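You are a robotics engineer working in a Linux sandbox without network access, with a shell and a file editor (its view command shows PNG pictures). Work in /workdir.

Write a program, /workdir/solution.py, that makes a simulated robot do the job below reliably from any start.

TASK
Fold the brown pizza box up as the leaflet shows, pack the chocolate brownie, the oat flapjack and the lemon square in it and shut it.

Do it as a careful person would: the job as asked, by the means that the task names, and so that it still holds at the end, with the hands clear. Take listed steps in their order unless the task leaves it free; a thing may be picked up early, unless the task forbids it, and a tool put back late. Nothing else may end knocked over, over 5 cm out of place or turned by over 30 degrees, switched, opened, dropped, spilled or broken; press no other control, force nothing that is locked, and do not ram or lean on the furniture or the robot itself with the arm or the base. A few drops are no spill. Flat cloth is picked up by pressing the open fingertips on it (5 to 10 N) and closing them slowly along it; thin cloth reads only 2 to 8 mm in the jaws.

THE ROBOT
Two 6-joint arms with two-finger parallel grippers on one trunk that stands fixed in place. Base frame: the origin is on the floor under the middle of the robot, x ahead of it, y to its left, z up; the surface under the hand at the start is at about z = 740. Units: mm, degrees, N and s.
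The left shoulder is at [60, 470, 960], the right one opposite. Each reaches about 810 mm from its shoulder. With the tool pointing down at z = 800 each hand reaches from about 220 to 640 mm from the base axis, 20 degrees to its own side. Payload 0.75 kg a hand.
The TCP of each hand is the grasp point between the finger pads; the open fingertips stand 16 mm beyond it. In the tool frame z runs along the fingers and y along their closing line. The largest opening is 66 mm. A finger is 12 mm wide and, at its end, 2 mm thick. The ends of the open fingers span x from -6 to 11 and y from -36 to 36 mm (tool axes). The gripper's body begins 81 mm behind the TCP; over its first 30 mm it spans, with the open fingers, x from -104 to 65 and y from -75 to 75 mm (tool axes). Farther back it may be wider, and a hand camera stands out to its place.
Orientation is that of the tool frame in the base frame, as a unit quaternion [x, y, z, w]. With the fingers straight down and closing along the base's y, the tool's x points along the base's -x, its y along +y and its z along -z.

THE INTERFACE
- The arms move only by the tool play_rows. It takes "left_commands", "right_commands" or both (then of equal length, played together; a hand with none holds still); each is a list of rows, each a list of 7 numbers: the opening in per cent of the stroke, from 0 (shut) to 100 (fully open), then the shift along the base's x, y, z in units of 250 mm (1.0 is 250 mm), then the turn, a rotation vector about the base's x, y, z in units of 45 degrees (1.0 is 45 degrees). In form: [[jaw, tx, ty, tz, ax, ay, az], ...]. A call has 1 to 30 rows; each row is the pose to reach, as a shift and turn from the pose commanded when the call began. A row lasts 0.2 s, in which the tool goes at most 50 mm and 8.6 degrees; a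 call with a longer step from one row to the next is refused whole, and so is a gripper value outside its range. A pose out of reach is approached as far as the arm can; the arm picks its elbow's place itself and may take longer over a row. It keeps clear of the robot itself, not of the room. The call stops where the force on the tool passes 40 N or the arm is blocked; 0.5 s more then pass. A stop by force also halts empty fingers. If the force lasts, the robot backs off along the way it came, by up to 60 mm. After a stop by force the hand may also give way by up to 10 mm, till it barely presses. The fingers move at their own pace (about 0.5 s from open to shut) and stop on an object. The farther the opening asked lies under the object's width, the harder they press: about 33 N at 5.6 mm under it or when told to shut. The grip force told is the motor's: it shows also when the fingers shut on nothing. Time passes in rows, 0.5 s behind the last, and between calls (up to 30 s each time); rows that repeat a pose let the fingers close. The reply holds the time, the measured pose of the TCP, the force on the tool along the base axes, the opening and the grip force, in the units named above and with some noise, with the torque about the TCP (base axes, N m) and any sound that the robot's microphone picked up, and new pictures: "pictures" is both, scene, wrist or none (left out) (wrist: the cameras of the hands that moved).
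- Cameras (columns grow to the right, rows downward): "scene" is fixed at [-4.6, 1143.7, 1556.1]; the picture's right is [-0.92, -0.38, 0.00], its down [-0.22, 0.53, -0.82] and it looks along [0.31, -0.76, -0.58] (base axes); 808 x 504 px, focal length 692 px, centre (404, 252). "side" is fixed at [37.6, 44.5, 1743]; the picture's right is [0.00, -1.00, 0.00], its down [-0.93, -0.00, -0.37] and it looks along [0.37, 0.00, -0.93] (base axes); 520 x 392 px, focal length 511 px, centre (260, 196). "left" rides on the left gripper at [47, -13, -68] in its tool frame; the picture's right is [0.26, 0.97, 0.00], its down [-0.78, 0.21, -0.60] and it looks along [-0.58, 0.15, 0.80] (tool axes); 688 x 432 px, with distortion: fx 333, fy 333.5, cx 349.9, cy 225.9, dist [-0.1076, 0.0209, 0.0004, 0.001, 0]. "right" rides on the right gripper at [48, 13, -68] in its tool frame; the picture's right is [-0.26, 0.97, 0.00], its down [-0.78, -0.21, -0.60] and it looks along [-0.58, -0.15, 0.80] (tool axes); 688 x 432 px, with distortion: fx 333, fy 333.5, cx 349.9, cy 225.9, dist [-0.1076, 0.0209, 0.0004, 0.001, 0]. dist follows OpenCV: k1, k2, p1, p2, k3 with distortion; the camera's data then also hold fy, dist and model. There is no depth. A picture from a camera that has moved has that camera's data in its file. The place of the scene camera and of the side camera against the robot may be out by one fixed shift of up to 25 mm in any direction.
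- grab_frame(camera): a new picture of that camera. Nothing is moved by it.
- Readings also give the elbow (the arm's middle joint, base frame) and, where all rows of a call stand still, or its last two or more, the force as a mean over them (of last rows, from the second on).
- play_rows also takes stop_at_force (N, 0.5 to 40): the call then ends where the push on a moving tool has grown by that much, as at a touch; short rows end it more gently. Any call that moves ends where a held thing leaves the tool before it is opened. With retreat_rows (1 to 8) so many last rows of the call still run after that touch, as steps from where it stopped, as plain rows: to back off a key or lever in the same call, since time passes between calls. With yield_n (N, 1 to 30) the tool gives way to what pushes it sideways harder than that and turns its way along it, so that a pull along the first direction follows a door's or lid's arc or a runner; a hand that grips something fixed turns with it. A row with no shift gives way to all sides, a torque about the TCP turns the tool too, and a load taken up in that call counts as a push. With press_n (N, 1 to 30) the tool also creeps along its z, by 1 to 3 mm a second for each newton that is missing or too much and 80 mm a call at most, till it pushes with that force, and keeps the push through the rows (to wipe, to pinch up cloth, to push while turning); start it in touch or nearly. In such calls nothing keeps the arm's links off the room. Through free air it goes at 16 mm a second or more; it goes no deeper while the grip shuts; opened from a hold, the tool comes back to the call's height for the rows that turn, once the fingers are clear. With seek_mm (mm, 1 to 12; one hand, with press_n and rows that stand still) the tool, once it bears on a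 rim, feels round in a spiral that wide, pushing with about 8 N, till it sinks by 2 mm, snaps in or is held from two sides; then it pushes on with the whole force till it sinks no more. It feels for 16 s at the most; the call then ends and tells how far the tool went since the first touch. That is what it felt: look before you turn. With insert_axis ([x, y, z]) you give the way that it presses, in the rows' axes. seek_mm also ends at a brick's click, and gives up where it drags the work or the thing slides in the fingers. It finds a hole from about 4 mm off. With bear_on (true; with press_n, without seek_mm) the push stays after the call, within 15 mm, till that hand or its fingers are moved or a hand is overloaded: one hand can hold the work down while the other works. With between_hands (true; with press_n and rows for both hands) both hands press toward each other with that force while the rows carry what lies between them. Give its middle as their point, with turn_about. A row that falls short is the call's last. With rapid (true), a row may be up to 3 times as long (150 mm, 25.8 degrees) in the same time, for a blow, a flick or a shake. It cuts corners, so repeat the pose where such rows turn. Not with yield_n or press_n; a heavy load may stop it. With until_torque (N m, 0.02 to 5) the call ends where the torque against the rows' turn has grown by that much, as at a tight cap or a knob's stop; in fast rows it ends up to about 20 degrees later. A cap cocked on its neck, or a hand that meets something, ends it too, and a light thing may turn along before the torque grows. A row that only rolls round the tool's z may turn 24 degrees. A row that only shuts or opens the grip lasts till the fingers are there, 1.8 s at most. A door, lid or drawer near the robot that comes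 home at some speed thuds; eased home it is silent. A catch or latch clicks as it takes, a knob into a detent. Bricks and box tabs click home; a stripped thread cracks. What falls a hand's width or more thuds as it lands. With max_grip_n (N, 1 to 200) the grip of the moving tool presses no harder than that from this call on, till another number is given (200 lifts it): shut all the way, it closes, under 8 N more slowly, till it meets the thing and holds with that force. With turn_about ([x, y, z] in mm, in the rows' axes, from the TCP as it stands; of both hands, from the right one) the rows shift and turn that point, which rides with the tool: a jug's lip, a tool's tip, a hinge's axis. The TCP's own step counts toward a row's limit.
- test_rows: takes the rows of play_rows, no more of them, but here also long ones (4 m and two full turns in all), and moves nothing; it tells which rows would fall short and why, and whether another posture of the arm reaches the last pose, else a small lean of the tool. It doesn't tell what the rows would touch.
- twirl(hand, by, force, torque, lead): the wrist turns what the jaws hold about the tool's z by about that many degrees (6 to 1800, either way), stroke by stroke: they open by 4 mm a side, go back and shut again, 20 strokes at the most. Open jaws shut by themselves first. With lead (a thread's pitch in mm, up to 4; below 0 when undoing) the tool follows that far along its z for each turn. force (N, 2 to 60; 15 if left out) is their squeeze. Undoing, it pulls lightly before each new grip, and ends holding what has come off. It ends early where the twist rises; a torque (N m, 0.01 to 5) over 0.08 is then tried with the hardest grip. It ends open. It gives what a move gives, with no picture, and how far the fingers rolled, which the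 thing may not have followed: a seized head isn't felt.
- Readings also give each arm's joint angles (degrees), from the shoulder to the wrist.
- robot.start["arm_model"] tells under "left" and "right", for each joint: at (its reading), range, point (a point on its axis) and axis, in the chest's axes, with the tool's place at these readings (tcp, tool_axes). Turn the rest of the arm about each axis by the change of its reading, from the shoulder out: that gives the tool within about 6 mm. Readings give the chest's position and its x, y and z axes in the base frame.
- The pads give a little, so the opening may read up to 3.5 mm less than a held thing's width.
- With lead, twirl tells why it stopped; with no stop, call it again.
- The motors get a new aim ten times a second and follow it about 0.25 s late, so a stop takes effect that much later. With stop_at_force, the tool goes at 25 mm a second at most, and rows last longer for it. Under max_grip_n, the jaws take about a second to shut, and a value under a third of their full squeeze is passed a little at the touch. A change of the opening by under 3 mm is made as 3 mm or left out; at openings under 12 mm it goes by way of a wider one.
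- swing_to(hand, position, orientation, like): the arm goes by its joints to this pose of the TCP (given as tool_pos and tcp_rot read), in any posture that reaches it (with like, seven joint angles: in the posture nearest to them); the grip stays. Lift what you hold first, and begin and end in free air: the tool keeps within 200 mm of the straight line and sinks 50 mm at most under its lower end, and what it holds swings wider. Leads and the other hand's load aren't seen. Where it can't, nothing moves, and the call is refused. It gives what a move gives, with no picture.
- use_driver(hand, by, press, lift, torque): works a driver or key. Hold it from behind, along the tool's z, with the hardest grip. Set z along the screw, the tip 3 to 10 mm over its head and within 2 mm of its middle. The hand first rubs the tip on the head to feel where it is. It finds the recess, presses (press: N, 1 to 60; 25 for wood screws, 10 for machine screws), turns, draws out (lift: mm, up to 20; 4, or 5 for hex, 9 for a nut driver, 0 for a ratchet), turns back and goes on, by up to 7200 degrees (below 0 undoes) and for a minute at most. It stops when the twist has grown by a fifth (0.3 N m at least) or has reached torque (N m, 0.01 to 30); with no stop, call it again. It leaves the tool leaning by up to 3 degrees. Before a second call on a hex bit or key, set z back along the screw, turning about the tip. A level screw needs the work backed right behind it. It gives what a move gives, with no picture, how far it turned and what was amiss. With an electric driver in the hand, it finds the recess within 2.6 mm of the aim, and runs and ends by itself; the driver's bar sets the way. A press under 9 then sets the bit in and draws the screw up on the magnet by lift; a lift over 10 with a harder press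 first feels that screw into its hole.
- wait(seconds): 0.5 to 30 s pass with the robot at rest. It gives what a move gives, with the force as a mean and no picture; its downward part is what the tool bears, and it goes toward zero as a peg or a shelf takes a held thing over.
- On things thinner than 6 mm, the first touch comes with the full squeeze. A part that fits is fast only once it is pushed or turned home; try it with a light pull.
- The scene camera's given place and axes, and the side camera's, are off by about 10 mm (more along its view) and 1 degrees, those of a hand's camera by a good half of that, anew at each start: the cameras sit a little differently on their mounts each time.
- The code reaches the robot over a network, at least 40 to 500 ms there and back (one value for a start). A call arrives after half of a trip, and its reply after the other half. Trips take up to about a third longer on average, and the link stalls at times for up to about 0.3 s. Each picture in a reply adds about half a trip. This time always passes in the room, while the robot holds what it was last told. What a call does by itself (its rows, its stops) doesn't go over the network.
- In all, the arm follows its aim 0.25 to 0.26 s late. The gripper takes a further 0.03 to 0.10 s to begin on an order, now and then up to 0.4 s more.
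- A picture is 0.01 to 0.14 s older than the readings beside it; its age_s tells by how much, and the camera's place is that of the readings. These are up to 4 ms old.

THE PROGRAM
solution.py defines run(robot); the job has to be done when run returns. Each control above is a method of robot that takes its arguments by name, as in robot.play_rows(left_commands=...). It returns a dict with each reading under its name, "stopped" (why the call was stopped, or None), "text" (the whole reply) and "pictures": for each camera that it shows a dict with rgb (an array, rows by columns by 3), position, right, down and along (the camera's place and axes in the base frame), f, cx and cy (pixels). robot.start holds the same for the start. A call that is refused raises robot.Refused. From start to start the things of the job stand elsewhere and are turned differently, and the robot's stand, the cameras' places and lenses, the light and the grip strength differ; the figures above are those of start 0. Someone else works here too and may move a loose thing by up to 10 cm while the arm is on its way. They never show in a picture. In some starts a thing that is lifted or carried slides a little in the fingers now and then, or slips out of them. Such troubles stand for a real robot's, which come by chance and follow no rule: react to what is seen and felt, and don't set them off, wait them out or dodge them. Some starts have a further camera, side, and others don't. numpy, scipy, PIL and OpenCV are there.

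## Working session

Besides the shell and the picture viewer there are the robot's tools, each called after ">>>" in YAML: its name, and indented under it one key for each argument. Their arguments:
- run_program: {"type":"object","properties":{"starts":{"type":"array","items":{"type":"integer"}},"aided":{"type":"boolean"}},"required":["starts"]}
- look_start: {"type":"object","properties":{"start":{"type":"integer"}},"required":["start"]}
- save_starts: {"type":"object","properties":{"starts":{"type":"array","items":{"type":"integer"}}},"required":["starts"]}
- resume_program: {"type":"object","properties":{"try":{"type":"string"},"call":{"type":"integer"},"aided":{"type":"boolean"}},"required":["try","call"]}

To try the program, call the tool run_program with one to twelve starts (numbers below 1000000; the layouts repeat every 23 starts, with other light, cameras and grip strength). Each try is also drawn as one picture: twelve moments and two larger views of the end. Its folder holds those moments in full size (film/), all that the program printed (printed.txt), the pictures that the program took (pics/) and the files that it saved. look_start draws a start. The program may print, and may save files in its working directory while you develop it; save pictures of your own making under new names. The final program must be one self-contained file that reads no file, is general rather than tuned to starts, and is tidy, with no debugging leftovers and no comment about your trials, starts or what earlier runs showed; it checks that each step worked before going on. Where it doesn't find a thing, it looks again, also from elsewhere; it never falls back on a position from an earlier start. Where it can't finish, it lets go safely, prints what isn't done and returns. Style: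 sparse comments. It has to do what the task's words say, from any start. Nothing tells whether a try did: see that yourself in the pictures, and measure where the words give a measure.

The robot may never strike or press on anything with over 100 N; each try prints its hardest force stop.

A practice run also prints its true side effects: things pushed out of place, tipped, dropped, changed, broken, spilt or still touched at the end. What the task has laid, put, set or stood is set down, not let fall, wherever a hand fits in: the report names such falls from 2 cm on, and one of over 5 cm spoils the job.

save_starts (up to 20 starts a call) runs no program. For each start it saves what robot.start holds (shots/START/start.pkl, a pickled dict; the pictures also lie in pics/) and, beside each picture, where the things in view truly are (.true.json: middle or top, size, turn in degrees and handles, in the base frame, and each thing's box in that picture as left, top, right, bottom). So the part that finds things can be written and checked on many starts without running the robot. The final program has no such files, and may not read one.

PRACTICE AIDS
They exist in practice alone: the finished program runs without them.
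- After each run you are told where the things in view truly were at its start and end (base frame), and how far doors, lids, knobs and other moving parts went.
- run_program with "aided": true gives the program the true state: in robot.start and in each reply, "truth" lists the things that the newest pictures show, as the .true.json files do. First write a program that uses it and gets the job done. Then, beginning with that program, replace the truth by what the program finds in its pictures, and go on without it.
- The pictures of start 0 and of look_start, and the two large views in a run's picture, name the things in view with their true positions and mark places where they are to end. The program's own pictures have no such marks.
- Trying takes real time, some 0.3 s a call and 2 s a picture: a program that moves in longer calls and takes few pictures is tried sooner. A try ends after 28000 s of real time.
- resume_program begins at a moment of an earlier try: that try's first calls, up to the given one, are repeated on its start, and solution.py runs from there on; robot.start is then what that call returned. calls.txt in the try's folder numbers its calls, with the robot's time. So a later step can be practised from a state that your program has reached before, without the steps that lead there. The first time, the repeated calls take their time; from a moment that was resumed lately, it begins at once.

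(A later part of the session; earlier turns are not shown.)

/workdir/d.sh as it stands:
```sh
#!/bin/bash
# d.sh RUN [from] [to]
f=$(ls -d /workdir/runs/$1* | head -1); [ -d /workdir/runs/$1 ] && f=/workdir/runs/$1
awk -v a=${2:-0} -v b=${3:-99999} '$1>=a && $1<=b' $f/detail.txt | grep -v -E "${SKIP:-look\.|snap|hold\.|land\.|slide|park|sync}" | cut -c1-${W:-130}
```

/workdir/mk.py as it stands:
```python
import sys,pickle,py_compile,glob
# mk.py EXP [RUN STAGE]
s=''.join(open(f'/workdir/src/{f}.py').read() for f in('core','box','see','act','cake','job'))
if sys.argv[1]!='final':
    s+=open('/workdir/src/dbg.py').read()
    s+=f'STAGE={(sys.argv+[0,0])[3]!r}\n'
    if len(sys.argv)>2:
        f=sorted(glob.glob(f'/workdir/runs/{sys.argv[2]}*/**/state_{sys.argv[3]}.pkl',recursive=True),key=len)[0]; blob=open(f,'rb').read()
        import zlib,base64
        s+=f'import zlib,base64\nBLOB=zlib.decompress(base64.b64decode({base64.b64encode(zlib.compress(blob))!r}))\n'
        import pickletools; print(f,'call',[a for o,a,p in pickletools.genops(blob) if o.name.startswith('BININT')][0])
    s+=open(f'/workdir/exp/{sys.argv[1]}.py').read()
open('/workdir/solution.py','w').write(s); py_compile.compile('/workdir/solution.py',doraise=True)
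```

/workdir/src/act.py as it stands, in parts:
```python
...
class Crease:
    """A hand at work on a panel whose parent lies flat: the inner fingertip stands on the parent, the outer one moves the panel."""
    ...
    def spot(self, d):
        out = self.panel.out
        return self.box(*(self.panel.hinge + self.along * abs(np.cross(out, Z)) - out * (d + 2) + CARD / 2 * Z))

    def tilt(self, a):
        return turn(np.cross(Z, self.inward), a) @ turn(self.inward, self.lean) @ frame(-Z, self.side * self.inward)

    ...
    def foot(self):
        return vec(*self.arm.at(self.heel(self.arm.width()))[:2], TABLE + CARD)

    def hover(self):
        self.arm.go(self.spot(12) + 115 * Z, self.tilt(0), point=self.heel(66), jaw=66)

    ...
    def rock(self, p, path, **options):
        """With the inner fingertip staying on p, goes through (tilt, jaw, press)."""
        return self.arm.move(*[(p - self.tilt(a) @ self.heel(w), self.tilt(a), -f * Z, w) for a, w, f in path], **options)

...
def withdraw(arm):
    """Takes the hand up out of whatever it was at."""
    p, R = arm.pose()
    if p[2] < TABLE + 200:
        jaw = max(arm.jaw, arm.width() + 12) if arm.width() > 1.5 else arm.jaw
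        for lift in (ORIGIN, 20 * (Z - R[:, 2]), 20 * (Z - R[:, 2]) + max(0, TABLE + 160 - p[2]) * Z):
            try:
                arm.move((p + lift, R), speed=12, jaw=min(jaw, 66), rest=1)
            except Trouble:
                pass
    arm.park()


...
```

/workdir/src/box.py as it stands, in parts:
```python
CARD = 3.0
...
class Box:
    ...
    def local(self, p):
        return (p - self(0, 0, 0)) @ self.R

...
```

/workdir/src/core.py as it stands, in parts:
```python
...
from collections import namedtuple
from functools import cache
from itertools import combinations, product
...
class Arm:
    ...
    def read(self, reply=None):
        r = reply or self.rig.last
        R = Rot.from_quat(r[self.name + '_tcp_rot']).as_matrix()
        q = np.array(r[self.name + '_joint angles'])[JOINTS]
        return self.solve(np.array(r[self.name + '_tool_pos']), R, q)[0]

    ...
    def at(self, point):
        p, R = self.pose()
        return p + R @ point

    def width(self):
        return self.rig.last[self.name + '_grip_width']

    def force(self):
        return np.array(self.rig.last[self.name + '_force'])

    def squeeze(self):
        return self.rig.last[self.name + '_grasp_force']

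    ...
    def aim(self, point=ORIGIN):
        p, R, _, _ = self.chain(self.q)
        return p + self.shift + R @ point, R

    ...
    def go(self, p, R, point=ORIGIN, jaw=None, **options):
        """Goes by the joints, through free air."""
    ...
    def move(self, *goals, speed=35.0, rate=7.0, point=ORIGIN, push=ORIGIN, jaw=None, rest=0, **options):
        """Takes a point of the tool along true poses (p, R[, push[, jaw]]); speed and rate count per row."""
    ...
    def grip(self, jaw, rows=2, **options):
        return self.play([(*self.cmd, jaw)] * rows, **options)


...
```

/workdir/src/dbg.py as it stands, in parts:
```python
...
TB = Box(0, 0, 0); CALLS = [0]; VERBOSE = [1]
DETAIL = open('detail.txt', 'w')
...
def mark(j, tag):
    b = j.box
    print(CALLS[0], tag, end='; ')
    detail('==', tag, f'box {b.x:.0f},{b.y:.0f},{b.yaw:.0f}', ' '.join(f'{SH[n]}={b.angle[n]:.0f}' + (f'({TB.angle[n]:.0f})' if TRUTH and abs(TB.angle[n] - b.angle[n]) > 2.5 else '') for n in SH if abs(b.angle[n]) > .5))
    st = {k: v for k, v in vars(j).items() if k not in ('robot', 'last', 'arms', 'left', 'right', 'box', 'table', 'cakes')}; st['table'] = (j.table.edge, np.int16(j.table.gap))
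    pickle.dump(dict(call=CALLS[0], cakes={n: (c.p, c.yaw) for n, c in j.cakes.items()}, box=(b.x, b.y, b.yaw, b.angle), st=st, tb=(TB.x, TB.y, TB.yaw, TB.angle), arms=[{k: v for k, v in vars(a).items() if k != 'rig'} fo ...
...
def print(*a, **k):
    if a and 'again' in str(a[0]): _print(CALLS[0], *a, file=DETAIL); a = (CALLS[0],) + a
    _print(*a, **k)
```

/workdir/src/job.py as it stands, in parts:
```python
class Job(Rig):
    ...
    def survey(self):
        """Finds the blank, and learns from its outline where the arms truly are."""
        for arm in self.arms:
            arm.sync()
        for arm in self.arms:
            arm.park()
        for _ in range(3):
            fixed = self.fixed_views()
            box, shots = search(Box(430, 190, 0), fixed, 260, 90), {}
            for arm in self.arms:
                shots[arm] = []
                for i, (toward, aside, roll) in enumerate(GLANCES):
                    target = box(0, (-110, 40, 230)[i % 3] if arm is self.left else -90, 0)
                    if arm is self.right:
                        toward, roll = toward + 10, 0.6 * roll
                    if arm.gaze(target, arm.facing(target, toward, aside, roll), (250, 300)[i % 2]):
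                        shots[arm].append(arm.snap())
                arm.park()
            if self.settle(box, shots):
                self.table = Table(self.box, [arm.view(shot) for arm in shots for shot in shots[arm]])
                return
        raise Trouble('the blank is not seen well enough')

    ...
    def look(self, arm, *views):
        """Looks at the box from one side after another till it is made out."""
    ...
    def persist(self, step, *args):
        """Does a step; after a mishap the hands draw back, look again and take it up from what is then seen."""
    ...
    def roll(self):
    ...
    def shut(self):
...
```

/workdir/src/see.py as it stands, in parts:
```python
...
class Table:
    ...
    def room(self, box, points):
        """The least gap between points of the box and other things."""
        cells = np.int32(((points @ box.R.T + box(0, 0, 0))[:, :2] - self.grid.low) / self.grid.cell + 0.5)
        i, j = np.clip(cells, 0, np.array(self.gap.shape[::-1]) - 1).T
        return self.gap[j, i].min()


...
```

```bash
cd /workdir; grep '==' runs/092_start0/detail.txt | cut -c1-150; SKIP='snap|hold\.|park|sync|look\.gaze' ./d.sh 092 385 520
```

```text
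60 == survey box 359,220,-12 
207 == sides box 384,275,-13 LS=84 RS=85 LFE=-6 RFE=-4(0) LBE=-4 RBE=-4(0)
261 == ears box 402,225,0 LS=86 RS=85 LFE=89 RFE=87(90) LBE=94 RBE=93
330 == front_wall box 398,242,-1 LS=84 RS=85 FW=51 IW=20 LFE=90 RFE=88(91) LBE=93 RBE=91
342 == wall_top box 397,247,-2 LS=84 RS=85 FW=40 WT=47(52) IW=20(14) LFE=91 RFE=90 LBE=93 RBE=90
396 == double_wall box 400,145,11 LS=89 RS=90 FW=90 WT=90 IW=90 LFE=91 RFE=91 LBE=91 RBE=91
756 == lid_edges box 417,133,7 LS=90 RS=92(89) FW=89 WT=90 IW=90 FL=41 LW=90(93) RW=96 LFE=91 RFE=91 LBE=88 RBE=95(89)
791 == back_wall box 416,132,7 LS=89 RS=91 FW=89 WT=90 IW=90 BW=41 FL=41 LW=93 RW=94 LFE=91 RFE=91 LBE=88 RBE=93(90)
902 == pack box 369,38,0 LS=89 RS=90 FW=90 WT=90 IW=90 BW=39 FL=41 LW=93 RW=94 LFE=91 RFE=91 LBE=89 RBE=92
952 == shut box 372,33,0 LS=89 RS=91 FW=91 WT=91 IW=90 BW=88 LID=91 FL=90(86) LW=93 RW=94 LFE=91 RFE=91 LBE=89 RBE=92(89)
385 latch.pinch_wall.move l[ -2 -85  88] F[ 0 -2 -6] w34/0 IW=98
390 double_wall.latch.wait
396 see2 True 400,145,11 FW=90(89)
396 == double_wall box 400,145,11 LS=89 RS=90 FW=90 WT=90 IW=90 LFE=91 RFE=91 LBE=91 RBE=91
397 place.slide.go l[-94  -1  89] F[-3  6  2] w43/0
398 place.slide.move l[-94   1  13] F[ 2 -2  3] w43/0
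399 place.slide.move l[-84   2  13] F[-2  5  2] w2/33
400 place.slide.move l[-83  22  13] F[ 3 -8 -4] w2/20 T 398,154,1
401 place.slide.move l[-92  25  12] F[ 4 -7 -5] w40/0
402 place.slide.move l[-91  23 110] F[-1  0 -5] w40/0
406 see2 True 399,152,1 
407 fold.hover.go l[-99 232 119] F[ 1 -1  4] w66/0
408 see1 True 400,153,1 
409 stroke.land.move l[-97 233  14] F[2 0 4] w66/0
410 land.touch.move l[-97 232   2] F[ 1  0 30] w65/0
411 fold.stroke.move l[-92 232   2] F[-6  2 23] w54/6
412 stroke.roll.move l[-92 231   3] F[-5  3 16] w54/6 LW=1
413 fold.stroke.grip l[-92 232   3] F[-6  3 21] w53/10
414 stroke.roll.move l[-85 233  14] F[-6  2  3] w0/16 T 394,155,2 LW=0
415 stroke.rock.move l[-116  233    3] F[ 6 -2 -2] w66/0 T 395,155,2
416 fold.stroke.move l[-118  233  116] F[ 1  1 -6] w66/0
417 see1 True 396,154,2 LW=-3(0)
418 stroke.land.move l[-96 230  11] F[ 1 -1  4] w66/0
419 land.touch.move l[-97 231   2] F[ 1 -2 26] w65/0
420 fold.stroke.move l[-92 231   2] F[-7 -1 24] w55/9 T 394,155,2
421 stroke.roll.move l[-92 231   2] F[-8  1 25] w55/9 LW=1
422 fold.stroke.grip l[-92 231   3] F[-6  2 23] w54/16
423 stroke.roll.move l[-84 232  12] F[-3  1  3] w16/0 T 394,156,2 LW=14
424 stroke.rock.move l[-108  232    4] F[ 5 -1  0] w66/0 T 395,156,2
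425 fold.stroke.move l[-113  233  114] F[ 0  0 -6] w66/0
426 see1 True 397,155,2 LW=14(14)
427 stroke.land.move l[-96 233   9] F[ 1 -1  3] w66/0
428 land.touch.move l[-97 234   2] F[-8  2 33] w66/0 T 396,155,2
429 fold.stroke.move l[-91 234   2] F[-6  4 16] w52/9
430 fold.stroke.grip l[-91 234   2] F[-7  3 16] w52/9
431 stroke.roll.move l[-85 234  17] F[-8  1 12] w37/9 T 398,154,1 LW=50
432 stroke.rock.move l[-103  234    4] F[ 6 -2 -1] w66/0 T 399,154,1 LW=26
433 fold.stroke.move l[-106  233  117] F[ 0  1 -6] w66/0
434 see1 True 400,153,1 LW=27(26)
435 stroke.land.move l[-99 232   9] F[-3  1  4] w66/0
436 land.touch.move l[-97 232   2] F[-2  1 39] w66/0 T 400,154,1
437 fold.stroke.move l[-89 232   2] F[-5  1 16] w47/9
438 fold.stroke.grip l[-89 232   2] F[-4  1 21] w46/16
439 stroke.roll.move l[-85 232  17] F[-2  0 18] w27/16 T 401,153,0 LW=74
440 stroke.rock.move l[-107  231    4] F[ 6 -2 -2] w66/0 T 402,154,0 LW=34
441 fold.stroke.move l[-109  231  116] F[ 0  0 -5] w66/0
442 see1 True 403,152,1 LW=35(34)
443 stroke.land.move l[-96 231  10] F[ 1 -1  3] w66/0
444 land.touch.move l[-95 231   2] F[ 0 -1 35] w66/0
445 fold.stroke.move l[-88 231   3] F[1 0 8] w39/4 T 400,154,1 LW=44
446 fold.stroke.grip l[-86 231   3] F[3 0 9] w11/6 T 400,154,0 LW=69
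447 fold.bend.move l[-85 231   3] F[-8  2 16] w3/7 T 397,153,1 LW=83
448 fold.bend.move l[-79 229   5] F[-5  0 13] w2/33 T 401,152,1 LW=130
449 fold.bend.move l[-82 229   6] F[ 1  0 14] w2/33 LW=90
450 fold.bend.move l[-91 231   7] F[ 5 -1 -6] w50/0 LW=68
451 bend.leave.move l[-91 231 115] F[ 0  0 -5] w50/0
452 see1 True 403,151,1 LW=68(68)
453 fold.sweep.move l[-101  231   16] F[ 2 -1  4] w66/0
454 fold.sweep.move l[-72 230  14] F[-5  1  2] w66/0
455 sweep.touch.move l[-68 231   5] F[-4  0 26] w65/0
456 sweep.rock.move l[-50 231   8] F[-2  0 16] w15/0 T 402,152,0 LW=159
457 fold.sweep.wait
458 sweep.rock.move l[-70 230  10] F[ 6 -3  0] w66/0 T 406,151,0 LW=94
459 sweep.leave.move l[-70 233 112] F[ 1  0 -5] w66/0
460 see1 True 408,150,-0 LW=94(94)
461 fold.hover.go l[100 217 118] F[-8  2  0] w66/0
462 see1 True 408,150,0 
463 stroke.land.move l[ 95 218  11] F[-2  0  3] w66/0
464 land.touch.move l[ 95 218   3] F[-7  3 25] w66/0 T 407,151,0
465 fold.stroke.move l[ 92 218   3] F[ 3  0 15] w56/10
466 stroke.roll.move l[ 91 218   3] F[ 8 -2 15] w56/9 RW=2
467 fold.stroke.grip l[ 92 218   3] F[ 7 -3 14] w56/8
468 stroke.roll.move l[ 71 220   5] F[ 3 -2  2] w0/18 T 411,152,0 RW=0
469 stroke.rock.move l[103 218   4] F[-10   3   9] w66/0 T 410,151,0
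470 fold.stroke.move l[103 219 116] F[ 1  0 -6] w66/0
471 see1 True 410,150,-0 RW=-1(0)
472 stroke.land.move l[ 91 218   9] F[-6  2  3] w66/0
473 land.touch.move l[ 92 218   2] F[-10   4  29] w64/0
474 stroke.land.move l[ 91 218   3] F[-3  0 14] w65/0
475 stroke.land.move l[ 91 218   3] F[-1 -1 14] w65/0
476 fold.stroke.move l[ 90 218   3] F[ 4 -1 13] w60/9 T 411,152,0
477 stroke.roll.move l[ 90 218   4] F[ 8 -2 11] w60/9 RW=2
478 fold.stroke.grip l[ 92 218   4] F[ 5 -1  8] w45/6 T 408,150,1 RW=3
479 stroke.roll.move l[ 77 222   4] F[0 1 8] w0/26 T 409,151,1 RW=0
480 stroke.rock.move l[108 222   4] F[-10   2   5] w66/0 T 407,151,1
481 fold.stroke.move l[110 222 116] F[ 0  0 -6] w66/0
482 see1 None 410,150,-0 RW=-1(0)
484 see2 True 407,149,0 RW=0(0)
485 fold.peek.go l[116 221 116] F[-9  2 -1] w66/0
486 stroke.land.move l[ 97 217  11] F[ 1 -1  3] w66/0
487 land.touch.move l[ 97 217   2] F[ 5 -1 27] w66/0
488 fold.stroke.move l[ 91 217   3] F[ 7  0 14] w56/9
489 stroke.roll.move l[ 91 217   3] F[ 8 -2 14] w56/9 RW=1
490 fold.stroke.grip l[ 94 217   4] F[ 6 -1 11] w50/10 RW=2
491 stroke.roll.move l[ 79 218   8] F[1 0 1] w0/25 RW=0
492 stroke.rock.move l[111 217   4] F[-10   3   8] w66/0 T 408,150,0
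493 fold.stroke.move l[112 219 113] F[ 1  0 -5] w66/0
494 see1 None 407,149,0 RW=0(0)
496 see2 True 409,149,0 RW=-0(0) RBE=94(90)
497 fold.peek.go l[110 219 116] F[-10   2   0] w66/0
498 stroke.land.move l[ 94 217  11] F[ 2 -1  2] w66/0
499 land.touch.move l[ 94 217   2] F[-11   3  30] w65/0 T 408,151,0
500 fold.stroke.move l[ 93 217   3] F[ 3  0 11] w58/7 T 410,151,0
501 stroke.roll.move l[ 93 217   3] F[ 6 -2 11] w58/7 RW=1
502 fold.stroke.grip l[ 95 217   4] F[3 0 5] w36/5 T 407,149,1 RW=3
503 stroke.roll.move l[ 84 219   5] F[ 6 -2 -1] w0/0 T 408,149,2 RW=0
504 stroke.rock.move l[117 217   4] F[-10   2   7] w66/0 T 407,148,2
505 fold.stroke.move l[116 218 115] F[ 1 -1 -5] w66/0
506 see1 None 409,149,0 RW=-0(0) RBE=94(90)
508 see2 True 407,147,2 RW=0(0) RBE=94(90)
509 fold.peek.go l[127 217 117] F[-9  4 -1] w66/0
510 stroke.land.move l[ 93 218  11] F[2 0 3] w66/0
511 land.touch.move l[ 93 218   3] F[-13   5  29] w65/0
512 fold.stroke.move l[ 93 217   3] F[ 9 -3 10] w58/9 T 408,148,2
513 stroke.roll.move l[ 93 217   3] F[ 5 -2 13] w58/10 RW=2
514 fold.stroke.grip l[ 93 217   3] F[ 5 -2 13] w58/9
515 stroke.roll.move l[ 74 220   7] F[1 0 3] w0/0 T 412,150,1 RW=0
516 stroke.rock.move l[105 219   4] F[-10   3   8] w66/0 T 412,149,1
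517 fold.stroke.move l[107 219 115] F[ 1  0 -7] w66/0
518 see1 None 407,147,2 RW=0(0) RBE=94(90)
520 see2 True 413,148,1 RW=0(0)
```

```bash
cd /workdir; cat >> src/job.py <<'EOF'


def run(robot):
    job = Job(robot)
    steps = {'finding the blank': job.survey, 'the side walls': job.sides, 'the ears': job.ears, 'the front wall': job.front_wall,
             'the wall top': job.wall_top, 'the inner wall and its tabs': job.double_wall, "the lid's wings and flap": job.lid_edges,
             'the back wall': job.back_wall, 'packing the cakes': job.pack, 'shutting the lid': job.shut}
    for i, step in enumerate(steps.values()):
        try:
            job.persist(step)
        except (Trouble, robot.Refused) as trouble:
            print(f'Stopped: {trouble}. Not done: {", ".join(list(steps)[i:])}.')
            job.retire()
            return
    print('The box is folded, packed and shut.')
EOF
python3 - <<'EOF'
s=open('/workdir/src/job.py').read()
s=s.replace('''                for arm in self.arms:
                    withdraw(arm)
                self.look(self.left)
''','''                self.retire()
                if self.box:
                    self.look(self.left)

    def retire(self):
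        for arm in self.arms:
            with suppress(Trouble, self.robot.Refused):
                withdraw(arm)
''')
open('/workdir/src/job.py','w').write(s)
s=open('/workdir/src/core.py').read()
s=s.replace('from functools import cache','from contextlib import suppress\nfrom functools import cache')
open('/workdir/src/core.py','w').write(s)
s=open('/workdir/src/act.py').read()
s=s.replace('''            try:
                arm.move((p + lift, R), speed=12, jaw=min(jaw, 66), rest=1)
            except Trouble:
                pass
''','''            with suppress(Trouble):
                arm.move((p + lift, R), speed=12, jaw=min(jaw, 66), rest=1)
''')
open('/workdir/src/act.py','w').write(s)
EOF
cat > exp/c.py <<'EOF'
VERBOSE[0]=0
def trial(j,name,target,grip,bias,rate,pre):
    arm=j.left; j.box=Box(TB.x,TB.y,TB.yaw); c=Crease(arm,j.box,name)
    if c.room<3: return
    heel=c.heel(66); p=c.spot(min(18,60.5-c.length)); a=-CARD/1.15
    arm.go(p+35*Z,c.tilt(a),point=heel,jaw=66)
    arm.move((p+10*Z,None),(p,None),(p,None,-12*Z),point=heel,speed=6)
    f0=arm.force()[2]; press=12+np.clip(18-f0,-8,6)
    gap=arm.at(heel)[2]-arm.at(heel*(1,-1,1))[2]-CARD
    a+=np.clip(gap,-3,3)/1.2-pre
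    arm.move((p,c.tilt(a)),point=heel,push=-press*Z)
    arm.move((arm.aim()[0]+bias*c.inward,None),push=-press*Z,jaw=0,max_grip_n=8,rest=2)
    w0=arm.width(); a+=1.2+pre; f1=arm.force()[2]
    c.roll([a],press)
    for _ in range(3):
        miss=target-arm.force()[2]
        if abs(miss)<2: break
        press+=0.7*miss; arm.move((arm.aim()[0],None),push=-press*Z)
    arm.grip(0,rows=1,max_grip_n=grip); w1=arm.width(); F=arm.force(); b1=TB.angle[name]; g=arm.squeeze()
    c.roll(np.linspace(a,a+8,int(np.ceil(8/rate))+1)[1:],press); w2=arm.width(); b2=TB.angle[name]; F2=arm.force()
    w,p=arm.width(),c.foot(); a+=8
    c.rock(p,[(a*(1-t),w+(66-w)*t,press*min(.5,1-t)) for t in (.33,.66,1)],jaw=w)
    arm.move((p+10*Z,None),(p+35*Z,None),point=heel,speed=20)
    print(f'R {name:10s} {target} {grip} {bias} {rate} {pre} | f0 {f0:.0f} gap {gap:.1f} f1 {f1:.0f} press {press:.0f} F {F@c.inward:.0f} {F[2]:.0f} g {g:.0f} w {w0:.1f} {w1:.1f} {w2:.1f} ang {b1:.1f} {b2:.1f} F2 {F2@c.inward:.0f} {F2[2]:.0f} rest {TB.angle[name]:.1f} @{p[0]:.0f},{p[1]:.0f}',file=DETAIL)
@guard
def run(j):
    j.survey(); mark(j,'survey')
    rng=np.random.default_rng(int(TB.x*7)%1000)
    for name in ('right wing','left wing','flap','inner'):
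        for k in range(14 if name=='right wing' else 6):
            j.box=Box(TB.x,TB.y,TB.yaw); c=Crease(j.left,j.box,name); o=c.spot(-c.length-12)
            if c.room<3 or o[0]<j.table.edge+8 or c.spot(-20)[0]<278 or TB.angle[name]>3 or j.table.room(j.box,j.box.local(o)[None])<12: break
            try:
                if k==0: c.hover()
                trial(j,name,rng.choice([20,28]),rng.choice([10.5,14,18,23]),rng.choice([4,8]),rng.choice([2,4]),rng.choice([0,1]))
            except Trouble as e: withdraw(j.left)
        j.left.move((j.left.aim()[0]+60*Z,None))
EOF
python3 mk.py c
```

```text
(no output)
```

>>> run_program:
  starts: [2,3,5,8,9,10]
  aided: true

```text
start 2: the program ran to its end; ended at 562 s after 294 calls; force stops 4, the hardest at 48 N; side effects: none; picture: runs/093_start2/film.png
truly, at the start (base frame, mm): brown pizza box middle [450.0, 213.0, 741.0], turned -1.0 degrees; chocolate brownie middle [446.0, -92.0, 758.0], turned -124.0 degrees; brown pizza box inside top [450.0, 215.0, 743.0], turned -1.0 degrees; oat flapjack middle [507.0, -143.0, 757.0], turned -134.0 degrees; lemon square middle [569.0, -194.0, 757.0], turned -127.0 degrees; white serving board middle [507.0, -143.0, 744.0], turned -130.0 degrees; brown pizza box left side middle [342.0, 216.0, 741.0], turned to 0.0 degrees (shut 90.0, open 0.0); brown pizza box left front ear middle [339.0, 101.0, 741.0], turned to -0.0 degrees (shut 90.0, open 0.0); brown pizza box inner wall middle [446.0, 46.0, 741.0], turned to 0.0 degrees (shut 90.0, open 0.0); brown pizza box wall top middle [447.0, 73.0, 741.0], turned to -0.0 degrees (shut 90.0, open 0.0); brown pizza box front wall middle [447.0, 100.0, 741.0], turned to -0.0 degrees (shut 90.0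, open 0.0); brown pizza box left back ear middle [344.0, 328.0, 741.0], turned to 0.0 degrees (shut 90.0, open 0.0); brown pizza box back wall middle [452.0, 327.0, 741.0], turned to -0.0 degrees (shut 90.0, open 0.0); brown pizza box right side middle [558.0, 211.0, 741.0], turned to 0.0 degrees (shut 90.0, open 0.0); brown pizza box right front ear middle [555.0, 96.0, 741.0], turned to -0.0 degrees (shut 90.0, open 0.0); brown pizza box left lid wing middle [357.0, 440.0, 741.0], turned to 0.0 degrees (shut 90.0, open 0.0)
truly, at the end (base frame, mm): brown pizza box middle [459.0, 201.0, 742.0], turned -3.0 degrees; chocolate brownie middle [446.0, -92.0, 758.0], turned -124.0 degrees; brown pizza box inside top [459.0, 203.0, 743.0], turned -3.0 degrees; oat flapjack middle [507.0, -143.0, 757.0], turned -134.0 degrees; lemon square middle [569.0, -194.0, 757.0], turned -127.0 degrees; brown pizza box inner wall middle [450.0, 34.0, 742.0], turned to -0.0 degrees (shut 90.0, open 0.0); brown pizza box wall top middle [452.0, 61.0, 742.0], turned to 0.1 degrees (shut 90.0, open 0.0); brown pizza box front wall middle [453.0, 88.0, 742.0], turned to -0.0 degrees (shut 90.0, open 0.0); brown pizza box left front ear middle [345.0, 92.0, 742.0], turned to 0.0 degrees (shut 90.0, open 0.0); brown pizza box right front ear middle [561.0, 80.0, 742.0], turned to 0.0 degrees (shut 90.0, open 0.0); white serving board middle [507.0, -143.0, 744.0], turned -130.0 degrees; brown pizza box left side middle [351.0, 207.0, 742.0], turned to 0.0 degrees (shut 90.0, open 0.0); brown pizza box right side middle [567.0, 195.0, 742.0], turned to 0.0 degrees (shut 90.0, open 0.0); brown pizza box back wall middle [465.0, 314.0, 742.0], turned to 0.0 degrees (shut 90.0, open 0.0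); brown pizza box left back ear middle [357.0, 319.0, 742.0], turned to 0.0 degrees (shut 90.0, open 0.0); brown pizza box right back ear middle [573.0, 308.0, 742.0], turned to 0.0 degrees (shut 90.0, open 0.0)
truly, parts that move: brown pizza box left side turns from 90 (shut) to 0 (open) degrees: 0 at the start, 0 to 0 on the way, 0 at the end; brown pizza box left front ear turns from 90 (shut) to 0 (open) degrees: -0 at the start, -0 to -0 on the way, 0 at the end; brown pizza box inner wall turns from 90 (shut) to 0 (open) degrees: 0 at the start, -0.1 to 9.5 on the way, -0 at the end; brown pizza box wall top turns from 90 (shut) to 0 (open) degrees: -0 at the start, -0.2 to 5.4 on the way, 0.1 at the end; brown pizza box front wall turns from 90 (shut) to 0 (open) degrees: -0 at the start, -0.1 to -0 on the way, -0 at the end; brown pizza box left back ear turns from 90 (shut) to 0 (open) degrees: 0 at the start, 0 to 0.1 on the way, 0 at the end; brown pizza box back wall turns from 90 (shut) to 0 (open) degrees: -0 at the start, -0 to -0 on the way, 0 at the end; brown pizza box right side turns from 90 (shut) to 0 (open) degrees: 0 at the start, 0 to 0 on the way, 0 at the end
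60 survey; 84 STOP trial.rock.move l[-95 232   7] F[-6  1  5] w56/0 stopped in row 2 (left hand): the force on the tool passed its limit at 48 N (the readings
121 STOP trial.rock.move l[-96 232   7] F[-6  0  1] w55/0 stopped in row 2 (left hand): the force on the tool passed its limit at 43 N (the readings
137 STOP trial.rock.move l[-93 232   6] F[-4  1  7] w61/0 stopped in row 2 (left hand): the force on the tool passed its limit at 43 N (the readings
251 STOP trial.roll.move l[ -16 -167    6] F[-7  9  2] w52/0 stopped in row 2 (left hand): the force on the tool passed its limit at 41 N (the readings

start 3: the program ran to its end; ended at 518 s after 298 calls; force stops 1, the hardest at 47 N; side effects: none; picture: runs/093_start3/film.png
truly, at the start (base frame, mm): brown pizza box middle [434.0, 145.0, 741.0], turned 12.0 degrees; chocolate brownie middle [422.0, -262.0, 758.0], turned -18.0 degrees; brown pizza box inside top [433.0, 146.0, 743.0], turned 12.0 degrees; oat flapjack middle [454.0, -188.0, 757.0], turned -28.0 degrees; lemon square middle [486.0, -115.0, 757.0], turned -21.0 degrees; brown pizza box left side middle [328.0, 123.0, 741.0], turned to 0.0 degrees (shut 90.0, open 0.0); brown pizza box left front ear middle [351.0, 10.0, 741.0], turned to -0.0 degrees (shut 90.0, open 0.0); white serving board middle [454.0, -188.0, 744.0], turned -24.0 degrees; brown pizza box left back ear middle [305.0, 233.0, 741.0], turned to 0.0 degrees (shut 90.0, open 0.0); brown pizza box front wall middle [456.0, 34.0, 741.0], turned to -0.0 degrees (shut 90.0, open 0.0); brown pizza box back wall middle [411.0, 256.0, 741.0], turned to -0.0 degrees (shut 90.0, open 0.0); brown pizza box wall top middle [462.0, 7.0, 741.0], turned to -0.0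 degrees (shut 90.0, open 0.0); brown pizza box inner wall middle [467.0, -20.0, 741.0], turned to 0.0 degrees (shut 90.0, open 0.0); brown pizza box left lid wing middle [293.0, 345.0, 741.0], turned to 0.0 degrees (shut 90.0, open 0.0); brown pizza box right side middle [540.0, 166.0, 741.0], turned to 0.0 degrees (shut 90.0, open 0.0); brown pizza box lid middle [389.0, 361.0, 741.0], turned to 0.0 degrees (shut 90.0, open 0.0)
truly, at the end (base frame, mm): brown pizza box middle [412.0, 136.0, 742.0], turned 15.0 degrees; chocolate brownie middle [422.0, -263.0, 758.0], turned -18.0 degrees; brown pizza box inside top [412.0, 137.0, 743.0], turned 15.0 degrees; oat flapjack middle [454.0, -190.0, 757.0], turned -28.0 degrees; lemon square middle [486.0, -117.0, 757.0], turned -21.0 degrees; brown pizza box lid flap middle [328.0, 449.0, 742.0], turned to 0.0 degrees (shut 90.0, open 0.0); brown pizza box lid middle [355.0, 349.0, 741.0], turned to 0.0 degrees (shut 90.0, open 0.0); brown pizza box left lid wing middle [259.0, 327.0, 742.0], turned to 0.0 degrees (shut 90.0, open 0.0); brown pizza box right lid wing middle [448.0, 378.0, 742.0], turned to 0.3 degrees (shut 90.0, open 0.0); brown pizza box back wall middle [383.0, 245.0, 741.0], turned to -0.0 degrees (shut 90.0, open 0.0); brown pizza box left back ear middle [278.0, 217.0, 742.0], turned to 0.0 degrees (shut 90.0, open 0.0); brown pizza box right back ear middle [487.0, 273.0, 742.0], turned to 0.0 degrees (shut 90.0, open 0.0); white serving board middle [454.0, -190.0, 744.0], turned -24.0 degrees; brown pizza box left side middle [308.0, 108.0, 742.0], turned to 0.0 degrees (shut 90.0, open 0.0); brown pizza box right side middle [516.0, 164.0, 742.0], turned to 0.0 degrees (shut 90.0, open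 0.0)
truly, parts that move: brown pizza box left side turns from 90 (shut) to 0 (open) degrees: 0 at the start, 0 to 0 on the way, 0 at the end; brown pizza box left front ear turns from 90 (shut) to 0 (open) degrees: -0 at the start, -0 to -0 on the way, -0 at the end; brown pizza box left back ear turns from 90 (shut) to 0 (open) degrees: 0 at the start, 0 to 0 on the way, 0 at the end; brown pizza box front wall turns from 90 (shut) to 0 (open) degrees: -0 at the start, -0 to -0 on the way, 0 at the end; brown pizza box back wall turns from 90 (shut) to 0 (open) degrees: -0 at the start, -0.1 to -0 on the way, -0 at the end; brown pizza box wall top turns from 90 (shut) to 0 (open) degrees: -0 at the start, -0 to -0 on the way, -0 at the end; brown pizza box inner wall turns from 90 (shut) to 0 (open) degrees: 0 at the start, 0 to 0 on the way, 0 at the end; brown pizza box left lid wing turns from 90 (shut) to 0 (open) degrees: 0 at the start, 0 to 0 on the way, 0 at the end
60 survey; 280 STOP trial.rock.move l[  0 322   7] F[-1  2  8] w66/0 stopped in row 2 (left hand): the force on the tool passed its limit at 47 N (the readings

start 5: the program ran to its end; ended at 496 s after 282 calls; force stops 2, the hardest at 45 N; side effects: none; picture: runs/093_start5/film.png
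truly, at the start (base frame, mm): brown pizza box middle [446.0, 151.0, 741.0], turned -17.0 degrees; chocolate brownie middle [581.0, -244.0, 758.0], turned 31.0 degrees; brown pizza box inside top [446.0, 153.0, 743.0], turned -17.0 degrees; oat flapjack middle [547.0, -172.0, 757.0], turned 21.0 degrees; lemon square middle [513.0, -99.0, 757.0], turned 28.0 degrees; brown pizza box left side middle [343.0, 184.0, 741.0], turned to 0.0 degrees (shut 90.0, open 0.0); brown pizza box left front ear middle [308.0, 74.0, 741.0], turned to -0.0 degrees (shut 90.0, open 0.0); brown pizza box left back ear middle [376.0, 291.0, 741.0], turned to 0.0 degrees (shut 90.0, open 0.0); brown pizza box front wall middle [412.0, 43.0, 741.0], turned to -0.0 degrees (shut 90.0, open 0.0); brown pizza box back wall middle [480.0, 259.0, 741.0], turned to -0.0 degrees (shut 90.0, open 0.0); brown pizza box wall top middle [404.0, 17.0, 741.0], turned to -0.0 degrees (shut 90.0, open 0.0); brown pizza box inner wall middle [396.0, -9.0, 741.0], turned to 0.0 degrees (shut 90.0, open 0.0); brown pizza box right side middle [549.0, 119.0, 741.0], turned to 0.0 degrees (shut 90.0, open 0.0); white serving board middle [547.0, -172.0, 744.0], turned 25.0 degrees; brown pizza box right front ear middle [514.0, 9.0, 741.0], turned to -0.0 degrees (shut 90.0, open 0.0); brown pizza box right back ear middle [582.0, 226.0, 741.0], turned to 0.0 degrees (shut 90.0, open 0.0)
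truly, at the end (base frame, mm): brown pizza box middle [462.0, 159.0, 742.0], turned -17.0 degrees; chocolate brownie middle [582.0, -245.0, 758.0], turned 32.0 degrees; brown pizza box inside top [462.0, 161.0, 743.0], turned -17.0 degrees; oat flapjack middle [547.0, -173.0, 757.0], turned 22.0 degrees; lemon square middle [512.0, -101.0, 757.0], turned 29.0 degrees; brown pizza box inner wall middle [412.0, -1.0, 742.0], turned to 1.0 degrees (shut 90.0, open 0.0); brown pizza box wall top middle [420.0, 25.0, 742.0], turned to 1.0 degrees (shut 90.0, open 0.0); brown pizza box front wall middle [428.0, 51.0, 741.0], turned to -0.0 degrees (shut 90.0, open 0.0); brown pizza box left front ear middle [325.0, 82.0, 742.0], turned to 0.0 degrees (shut 90.0, open 0.0); brown pizza box right front ear middle [531.0, 17.0, 742.0], turned to 0.0 degrees (shut 90.0, open 0.0); brown pizza box left side middle [359.0, 191.0, 742.0], turned to 0.0 degrees (shut 90.0, open 0.0); brown pizza box right side middle [565.0, 127.0, 742.0], turned to 0.0 degrees (shut 90.0, open 0.0); white serving board middle [547.0, -174.0, 744.0], turned 26.0 degrees; brown pizza box back wall middle [496.0, 267.0, 742.0], turned to -0.0 degrees (shut 90.0, open 0.0); brown pizza box left back ear middle [392.0, 299.0, 742.0], turned to 0.1 degrees (shut 90.0, open 0.0); brown pizza box right back ear middle [599.0, 235.0, 742.0], turned to 0.1 degrees (shut 90.0, open 0.0)
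truly, parts that move: brown pizza box left side turns from 90 (shut) to 0 (open) degrees: 0 at the start, 0 to 0 on the way, 0 at the end; brown pizza box left front ear turns from 90 (shut) to 0 (open) degrees: -0 at the start, -0 to -0 on the way, 0 at the end; brown pizza box left back ear turns from 90 (shut) to 0 (open) degrees: 0 at the start, 0 to 0.1 on the way, 0.1 at the end; brown pizza box front wall turns from 90 (shut) to 0 (open) degrees: -0 at the start, -0.2 to -0 on the way, -0 at the end; brown pizza box back wall turns from 90 (shut) to 0 (open) degrees: -0 at the start, -0.1 to -0 on the way, -0 at the end; brown pizza box wall top turns from 90 (shut) to 0 (open) degrees: -0 at the start, -0.1 to 6.2 on the way, 1 at the end; brown pizza box inner wall turns from 90 (shut) to 0 (open) degrees: 0 at the start, -0.1 to 10.8 on the way, 1 at the end; brown pizza box right side turns from 90 (shut) to 0 (open) degrees: 0 at the start, 0 to 0 on the way, 0 at the end
60 survey; 71 STOP trial.rock.move l[-99 213   7] F[3 0 5] w49/0 stopped in row 2 (left hand): the force on the tool passed its limit at 45 N (the readings
251 STOP trial.move l[ -17 -165    3] F[ 2 -4  3] w62/6 stopped in row 4 (left hand): the force on the tool passed its limit at 40 N (the readings

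start 8: the program ran to its end; ended at 511 s after 307 calls; force stops 2, the hardest at 42 N; side effects: none; picture: runs/093_start8/film.png
truly, at the start (base frame, mm): brown pizza box middle [377.0, 170.0, 741.0], turned -36.0 degrees; chocolate brownie middle [462.0, -56.0, 758.0], turned -153.0 degrees; brown pizza box inside top [378.0, 171.0, 743.0], turned -36.0 degrees; oat flapjack middle [491.0, -131.0, 757.0], turned -163.0 degrees; lemon square middle [520.0, -205.0, 757.0], turned -156.0 degrees; brown pizza box front wall middle [311.0, 78.0, 741.0], turned to -0.0 degrees (shut 90.0, open 0.0); brown pizza box wall top middle [294.0, 56.0, 741.0], turned to -0.0 degrees (shut 90.0, open 0.0); brown pizza box inner wall middle [279.0, 34.0, 741.0], turned to 0.0 degrees (shut 90.0, open 0.0); brown pizza box right front ear middle [397.0, 13.0, 741.0], turned to -0.0 degrees (shut 90.0, open 0.0); brown pizza box left front ear middle [222.0, 140.0, 741.0], turned to -0.0 degrees (shut 90.0, open 0.0); brown pizza box right side middle [465.0, 106.0, 741.0], turned to 0.0 degrees (shut 90.0, open 0.0); brown pizza box left side middle [290.0, 233.0, 741.0], turned to 0.0 degrees (shut 90.0, open 0.0); white serving board middle [491.0, -131.0, 744.0], turned -159.0 degrees; brown pizza box back wall middle [444.0, 261.0, 741.0], turned to -0.0 degrees (shut 90.0, open 0.0); brown pizza box right back ear middle [531.0, 197.0, 741.0], turned to 0.0 degrees (shut 90.0, open 0.0); brown pizza box left back ear middle [356.0, 324.0, 741.0], turned to 0.0 degrees (shut 90.0, open 0.0)
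truly, at the end (base frame, mm): brown pizza box middle [394.0, 172.0, 742.0], turned -36.0 degrees; chocolate brownie middle [462.0, -56.0, 758.0], turned -153.0 degrees; brown pizza box inside top [395.0, 173.0, 743.0], turned -36.0 degrees; oat flapjack middle [491.0, -131.0, 757.0], turned -163.0 degrees; lemon square middle [520.0, -205.0, 757.0], turned -156.0 degrees; brown pizza box left back ear middle [371.0, 326.0, 742.0], turned to 0.0 degrees (shut 90.0, open 0.0); brown pizza box left lid wing middle [444.0, 412.0, 742.0], turned to 0.1 degrees (shut 90.0, open 0.0); brown pizza box left side middle [306.0, 235.0, 742.0], turned to 0.0 degrees (shut 90.0, open 0.0); brown pizza box back wall middle [460.0, 264.0, 741.0], turned to 0.0 degrees (shut 90.0, open 0.0); brown pizza box lid middle [522.0, 352.0, 741.0], turned to 0.0 degrees (shut 90.0, open 0.0); white serving board middle [491.0, -131.0, 744.0], turned -159.0 degrees; brown pizza box lid flap middle [583.0, 436.0, 742.0], turned to 0.4 degrees (shut 90.0, open 0.0); brown pizza box left front ear middle [239.0, 141.0, 742.0], turned to 0.0 degrees (shut 90.0, open 0.0); brown pizza box right back ear middle [547.0, 201.0, 742.0], turned to 0.0 degrees (shut 90.0, open 0.0); brown pizza box right lid wing middle [604.0, 297.0, 742.0], turned to 0.5 degrees (shut 90.0, open 0.0); brown pizza box front wall middle [328.0, 80.0, 742.0], turned to -0.0 degrees (shut 90.0, open 0.0)
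truly, parts that move: brown pizza box front wall turns from 90 (shut) to 0 (open) degrees: -0 at the start, -0.1 to -0 on the way, -0 at the end; brown pizza box wall top turns from 90 (shut) to 0 (open) degrees: -0 at the start, -0.2 to 1.8 on the way, 0.9 at the end; brown pizza box inner wall turns from 90 (shut) to 0 (open) degrees: 0 at the start, 0 to 9.7 on the way, 0.3 at the end; brown pizza box right front ear turns from 90 (shut) to 0 (open) degrees: -0 at the start, -0 to -0 on the way, 0 at the end; brown pizza box left front ear turns from 90 (shut) to 0 (open) degrees: -0 at the start, -0 to -0 on the way, 0 at the end; brown pizza box right side turns from 90 (shut) to 0 (open) degrees: 0 at the start, 0 to 0 on the way, 0 at the end; brown pizza box left side turns from 90 (shut) to 0 (open) degrees: 0 at the start, 0 to 0 on the way, 0 at the end; brown pizza box back wall turns from 90 (shut) to 0 (open) degrees: -0 at the start, -0.1 to -0 on the way, 0 at the end
60 survey; 249 STOP trial.roll.move l[  -2 -164    4] F[-9  4  2] w59/0 stopped in row 2 (left hand): the force on the tool passed its limit at 42 N (the readings
300 STOP trial.grip l[  -1 -164    2] F[ 4 -2  0] w54/3 stopped in row 1 (left hand): the force on the tool passed its limit at 40 N (the readings

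start 9: the program ran to its end; ended at 691 s after 441 calls; force stops 1, the hardest at 44 N; side effects: none; picture: runs/093_start9/film.png
truly, at the start (base frame, mm): brown pizza box middle [468.0, 246.0, 741.0], turned -13.0 degrees; chocolate brownie middle [461.0, -99.0, 758.0], turned -126.0 degrees; brown pizza box inside top [468.0, 248.0, 743.0], turned -13.0 degrees; oat flapjack middle [521.0, -152.0, 757.0], turned -136.0 degrees; lemon square middle [580.0, -206.0, 757.0], turned -129.0 degrees; brown pizza box left front ear middle [337.0, 158.0, 741.0], turned to -0.0 degrees (shut 90.0, open 0.0); brown pizza box front wall middle [443.0, 136.0, 741.0], turned to -0.0 degrees (shut 90.0, open 0.0); brown pizza box wall top middle [437.0, 109.0, 741.0], turned to -0.0 degrees (shut 90.0, open 0.0); brown pizza box left side middle [362.0, 270.0, 741.0], turned to 0.0 degrees (shut 90.0, open 0.0); brown pizza box inner wall middle [431.0, 83.0, 741.0], turned to 0.0 degrees (shut 90.0, open 0.0); brown pizza box right front ear middle [548.0, 110.0, 741.0], turned to -0.0 degrees (shut 90.0, open 0.0); brown pizza box right side middle [573.0, 222.0, 741.0], turned to 0.0 degrees (shut 90.0, open 0.0); brown pizza box left back ear middle [388.0, 380.0, 741.0], turned to 0.0 degrees (shut 90.0, open 0.0); brown pizza box back wall middle [493.0, 357.0, 741.0], turned to -0.0 degrees (shut 90.0, open 0.0); brown pizza box right back ear middle [598.0, 332.0, 741.0], turned to 0.0 degrees (shut 90.0, open 0.0); brown pizza box left lid wing middle [422.0, 487.0, 741.0], turned to 0.0 degrees (shut 90.0, open 0.0)
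truly, at the end (base frame, mm): brown pizza box middle [452.0, 256.0, 742.0], turned -11.0 degrees; chocolate brownie middle [461.0, -99.0, 758.0], turned -126.0 degrees; brown pizza box inside top [453.0, 258.0, 743.0], turned -11.0 degrees; oat flapjack middle [521.0, -152.0, 757.0], turned -136.0 degrees; lemon square middle [580.0, -206.0, 757.0], turned -129.0 degrees; brown pizza box inner wall middle [421.0, 91.0, 742.0], turned to 0.0 degrees (shut 90.0, open 0.0); brown pizza box wall top middle [426.0, 118.0, 741.0], turned to 0.0 degrees (shut 90.0, open 0.0); brown pizza box front wall middle [431.0, 145.0, 742.0], turned to -0.0 degrees (shut 90.0, open 0.0); brown pizza box left front ear middle [325.0, 163.0, 742.0], turned to 0.0 degrees (shut 90.0, open 0.0); brown pizza box right front ear middle [537.0, 123.0, 742.0], turned to 0.0 degrees (shut 90.0, open 0.0); brown pizza box left side middle [346.0, 276.0, 742.0], turned to 0.0 degrees (shut 90.0, open 0.0); brown pizza box right side middle [559.0, 235.0, 742.0], turned to 0.0 degrees (shut 90.0, open 0.0); white serving board middle [521.0, -152.0, 744.0], turned -132.0 degrees; brown pizza box back wall middle [474.0, 367.0, 742.0], turned to 0.0 degrees (shut 90.0, open 0.0); brown pizza box left back ear middle [368.0, 387.0, 742.0], turned to 0.0 degrees (shut 90.0, open 0.0); brown pizza box right back ear middle [580.0, 346.0, 742.0], turned to 0.0 degrees (shut 90.0, open 0.0)
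truly, parts that move: brown pizza box left front ear turns from 90 (shut) to 0 (open) degrees: -0 at the start, -0 to -0 on the way, 0 at the end; brown pizza box front wall turns from 90 (shut) to 0 (open) degrees: -0 at the start, -0.1 to -0 on the way, -0 at the end; brown pizza box wall top turns from 90 (shut) to 0 (open) degrees: -0 at the start, -0.3 to 4.9 on the way, 0 at the end; brown pizza box left side turns from 90 (shut) to 0 (open) degrees: 0 at the start, 0 to 0 on the way, 0 at the end; brown pizza box inner wall turns from 90 (shut) to 0 (open) degrees: 0 at the start, -0.1 to 10.6 on the way, 0 at the end; brown pizza box right front ear turns from 90 (shut) to 0 (open) degrees: -0 at the start, -0 to -0 on the way, 0 at the end; brown pizza box right side turns from 90 (shut) to 0 (open) degrees: 0 at the start, 0 to 0 on the way, 0 at the end; brown pizza box left back ear turns from 90 (shut) to 0 (open) degrees: 0 at the start, 0 to 0 on the way, 0 at the end
60 survey; 292 STOP trial.rock.move l[-97 211   7] F[-7 -2  6] w63/0 stopped in row 2 (left hand): the force on the tool passed its limit at 44 N (the readings

start 10: the program ran to its end; ended at 805 s after 448 calls; force stops 2, the hardest at 47 N; side effects: none; picture: runs/093_start10/film.png
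truly, at the start (base frame, mm): brown pizza box middle [382.0, 184.0, 741.0], turned -19.0 degrees; chocolate brownie middle [324.0, -297.0, 758.0], turned -24.0 degrees; brown pizza box inside top [383.0, 186.0, 743.0], turned -19.0 degrees; oat flapjack middle [364.0, -227.0, 757.0], turned -34.0 degrees; lemon square middle [403.0, -158.0, 757.0], turned -27.0 degrees; white serving board middle [364.0, -227.0, 744.0], turned -30.0 degrees; brown pizza box front wall middle [345.0, 77.0, 741.0], turned to -0.0 degrees (shut 90.0, open 0.0); brown pizza box wall top middle [336.0, 52.0, 741.0], turned to -0.0 degrees (shut 90.0, open 0.0); brown pizza box inner wall middle [328.0, 26.0, 741.0], turned to 0.0 degrees (shut 90.0, open 0.0); brown pizza box left front ear middle [243.0, 111.0, 741.0], turned to -0.0 degrees (shut 90.0, open 0.0); brown pizza box right front ear middle [447.0, 41.0, 741.0], turned to -0.0 degrees (shut 90.0, open 0.0); brown pizza box left side middle [280.0, 220.0, 741.0], turned to 0.0 degrees (shut 90.0, open 0.0); brown pizza box right side middle [485.0, 149.0, 741.0], turned to 0.0 degrees (shut 90.0, open 0.0); brown pizza box back wall middle [419.0, 292.0, 741.0], turned to -0.0 degrees (shut 90.0, open 0.0); brown pizza box left back ear middle [317.0, 326.0, 741.0], turned to 0.0 degrees (shut 90.0, open 0.0); brown pizza box right back ear middle [521.0, 256.0, 741.0], turned to 0.0 degrees (shut 90.0, open 0.0)
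truly, at the end (base frame, mm): brown pizza box middle [398.0, 179.0, 742.0], turned -16.0 degrees; chocolate brownie middle [324.0, -297.0, 758.0], turned -24.0 degrees; brown pizza box inside top [399.0, 181.0, 743.0], turned -16.0 degrees; oat flapjack middle [364.0, -227.0, 757.0], turned -34.0 degrees; lemon square middle [403.0, -158.0, 757.0], turned -27.0 degrees; brown pizza box inner wall middle [351.0, 18.0, 742.0], turned to 0.0 degrees (shut 90.0, open 0.0); brown pizza box wall top middle [358.0, 44.0, 741.0], turned to 0.0 degrees (shut 90.0, open 0.0); brown pizza box front wall middle [366.0, 70.0, 742.0], turned to -0.0 degrees (shut 90.0, open 0.0); brown pizza box left front ear middle [262.0, 99.0, 742.0], turned to 0.0 degrees (shut 90.0, open 0.0); brown pizza box right front ear middle [469.0, 38.0, 742.0], turned to 0.0 degrees (shut 90.0, open 0.0); brown pizza box left side middle [294.0, 209.0, 742.0], turned to 0.0 degrees (shut 90.0, open 0.0); brown pizza box right side middle [502.0, 148.0, 742.0], turned to 0.0 degrees (shut 90.0, open 0.0); white serving board middle [364.0, -227.0, 744.0], turned -30.0 degrees; brown pizza box back wall middle [430.0, 288.0, 741.0], turned to 0.0 degrees (shut 90.0, open 0.0); brown pizza box left back ear middle [326.0, 317.0, 742.0], turned to 0.0 degrees (shut 90.0, open 0.0); brown pizza box right back ear middle [534.0, 257.0, 742.0], turned to 0.0 degrees (shut 90.0, open 0.0)
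truly, parts that move: brown pizza box front wall turns from 90 (shut) to 0 (open) degrees: -0 at the start, -0.2 to -0 on the way, -0 at the end; brown pizza box wall top turns from 90 (shut) to 0 (open) degrees: -0 at the start, -0.2 to 5.1 on the way, 0 at the end; brown pizza box inner wall turns from 90 (shut) to 0 (open) degrees: 0 at the start, -0.1 to 9.8 on the way, 0 at the end; brown pizza box left front ear turns from 90 (shut) to 0 (open) degrees: -0 at the start, -0 to -0 on the way, 0 at the end; brown pizza box right front ear turns from 90 (shut) to 0 (open) degrees: -0 at the start, -0 to -0 on the way, 0 at the end; brown pizza box left side turns from 90 (shut) to 0 (open) degrees: 0 at the start, 0 to 0 on the way, 0 at the end; brown pizza box right side turns from 90 (shut) to 0 (open) degrees: 0 at the start, 0 to 0 on the way, 0 at the end; brown pizza box back wall turns from 90 (shut) to 0 (open) degrees: -0 at the start, -0.1 to -0 on the way, 0 at the end
116 survey; 234 STOP trial.rock.move l[-96 209   7] F[-5  0  5] w65/0 stopped in row 2 (left hand): the force on the tool passed its limit at 47 N (the readings
283 STOP trial.rock.move l[-96 212   6] F[-1  0  7] w63/0 stopped in row 2 (left hand): the force on the tool passed its limit at 44 N (the readings
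```

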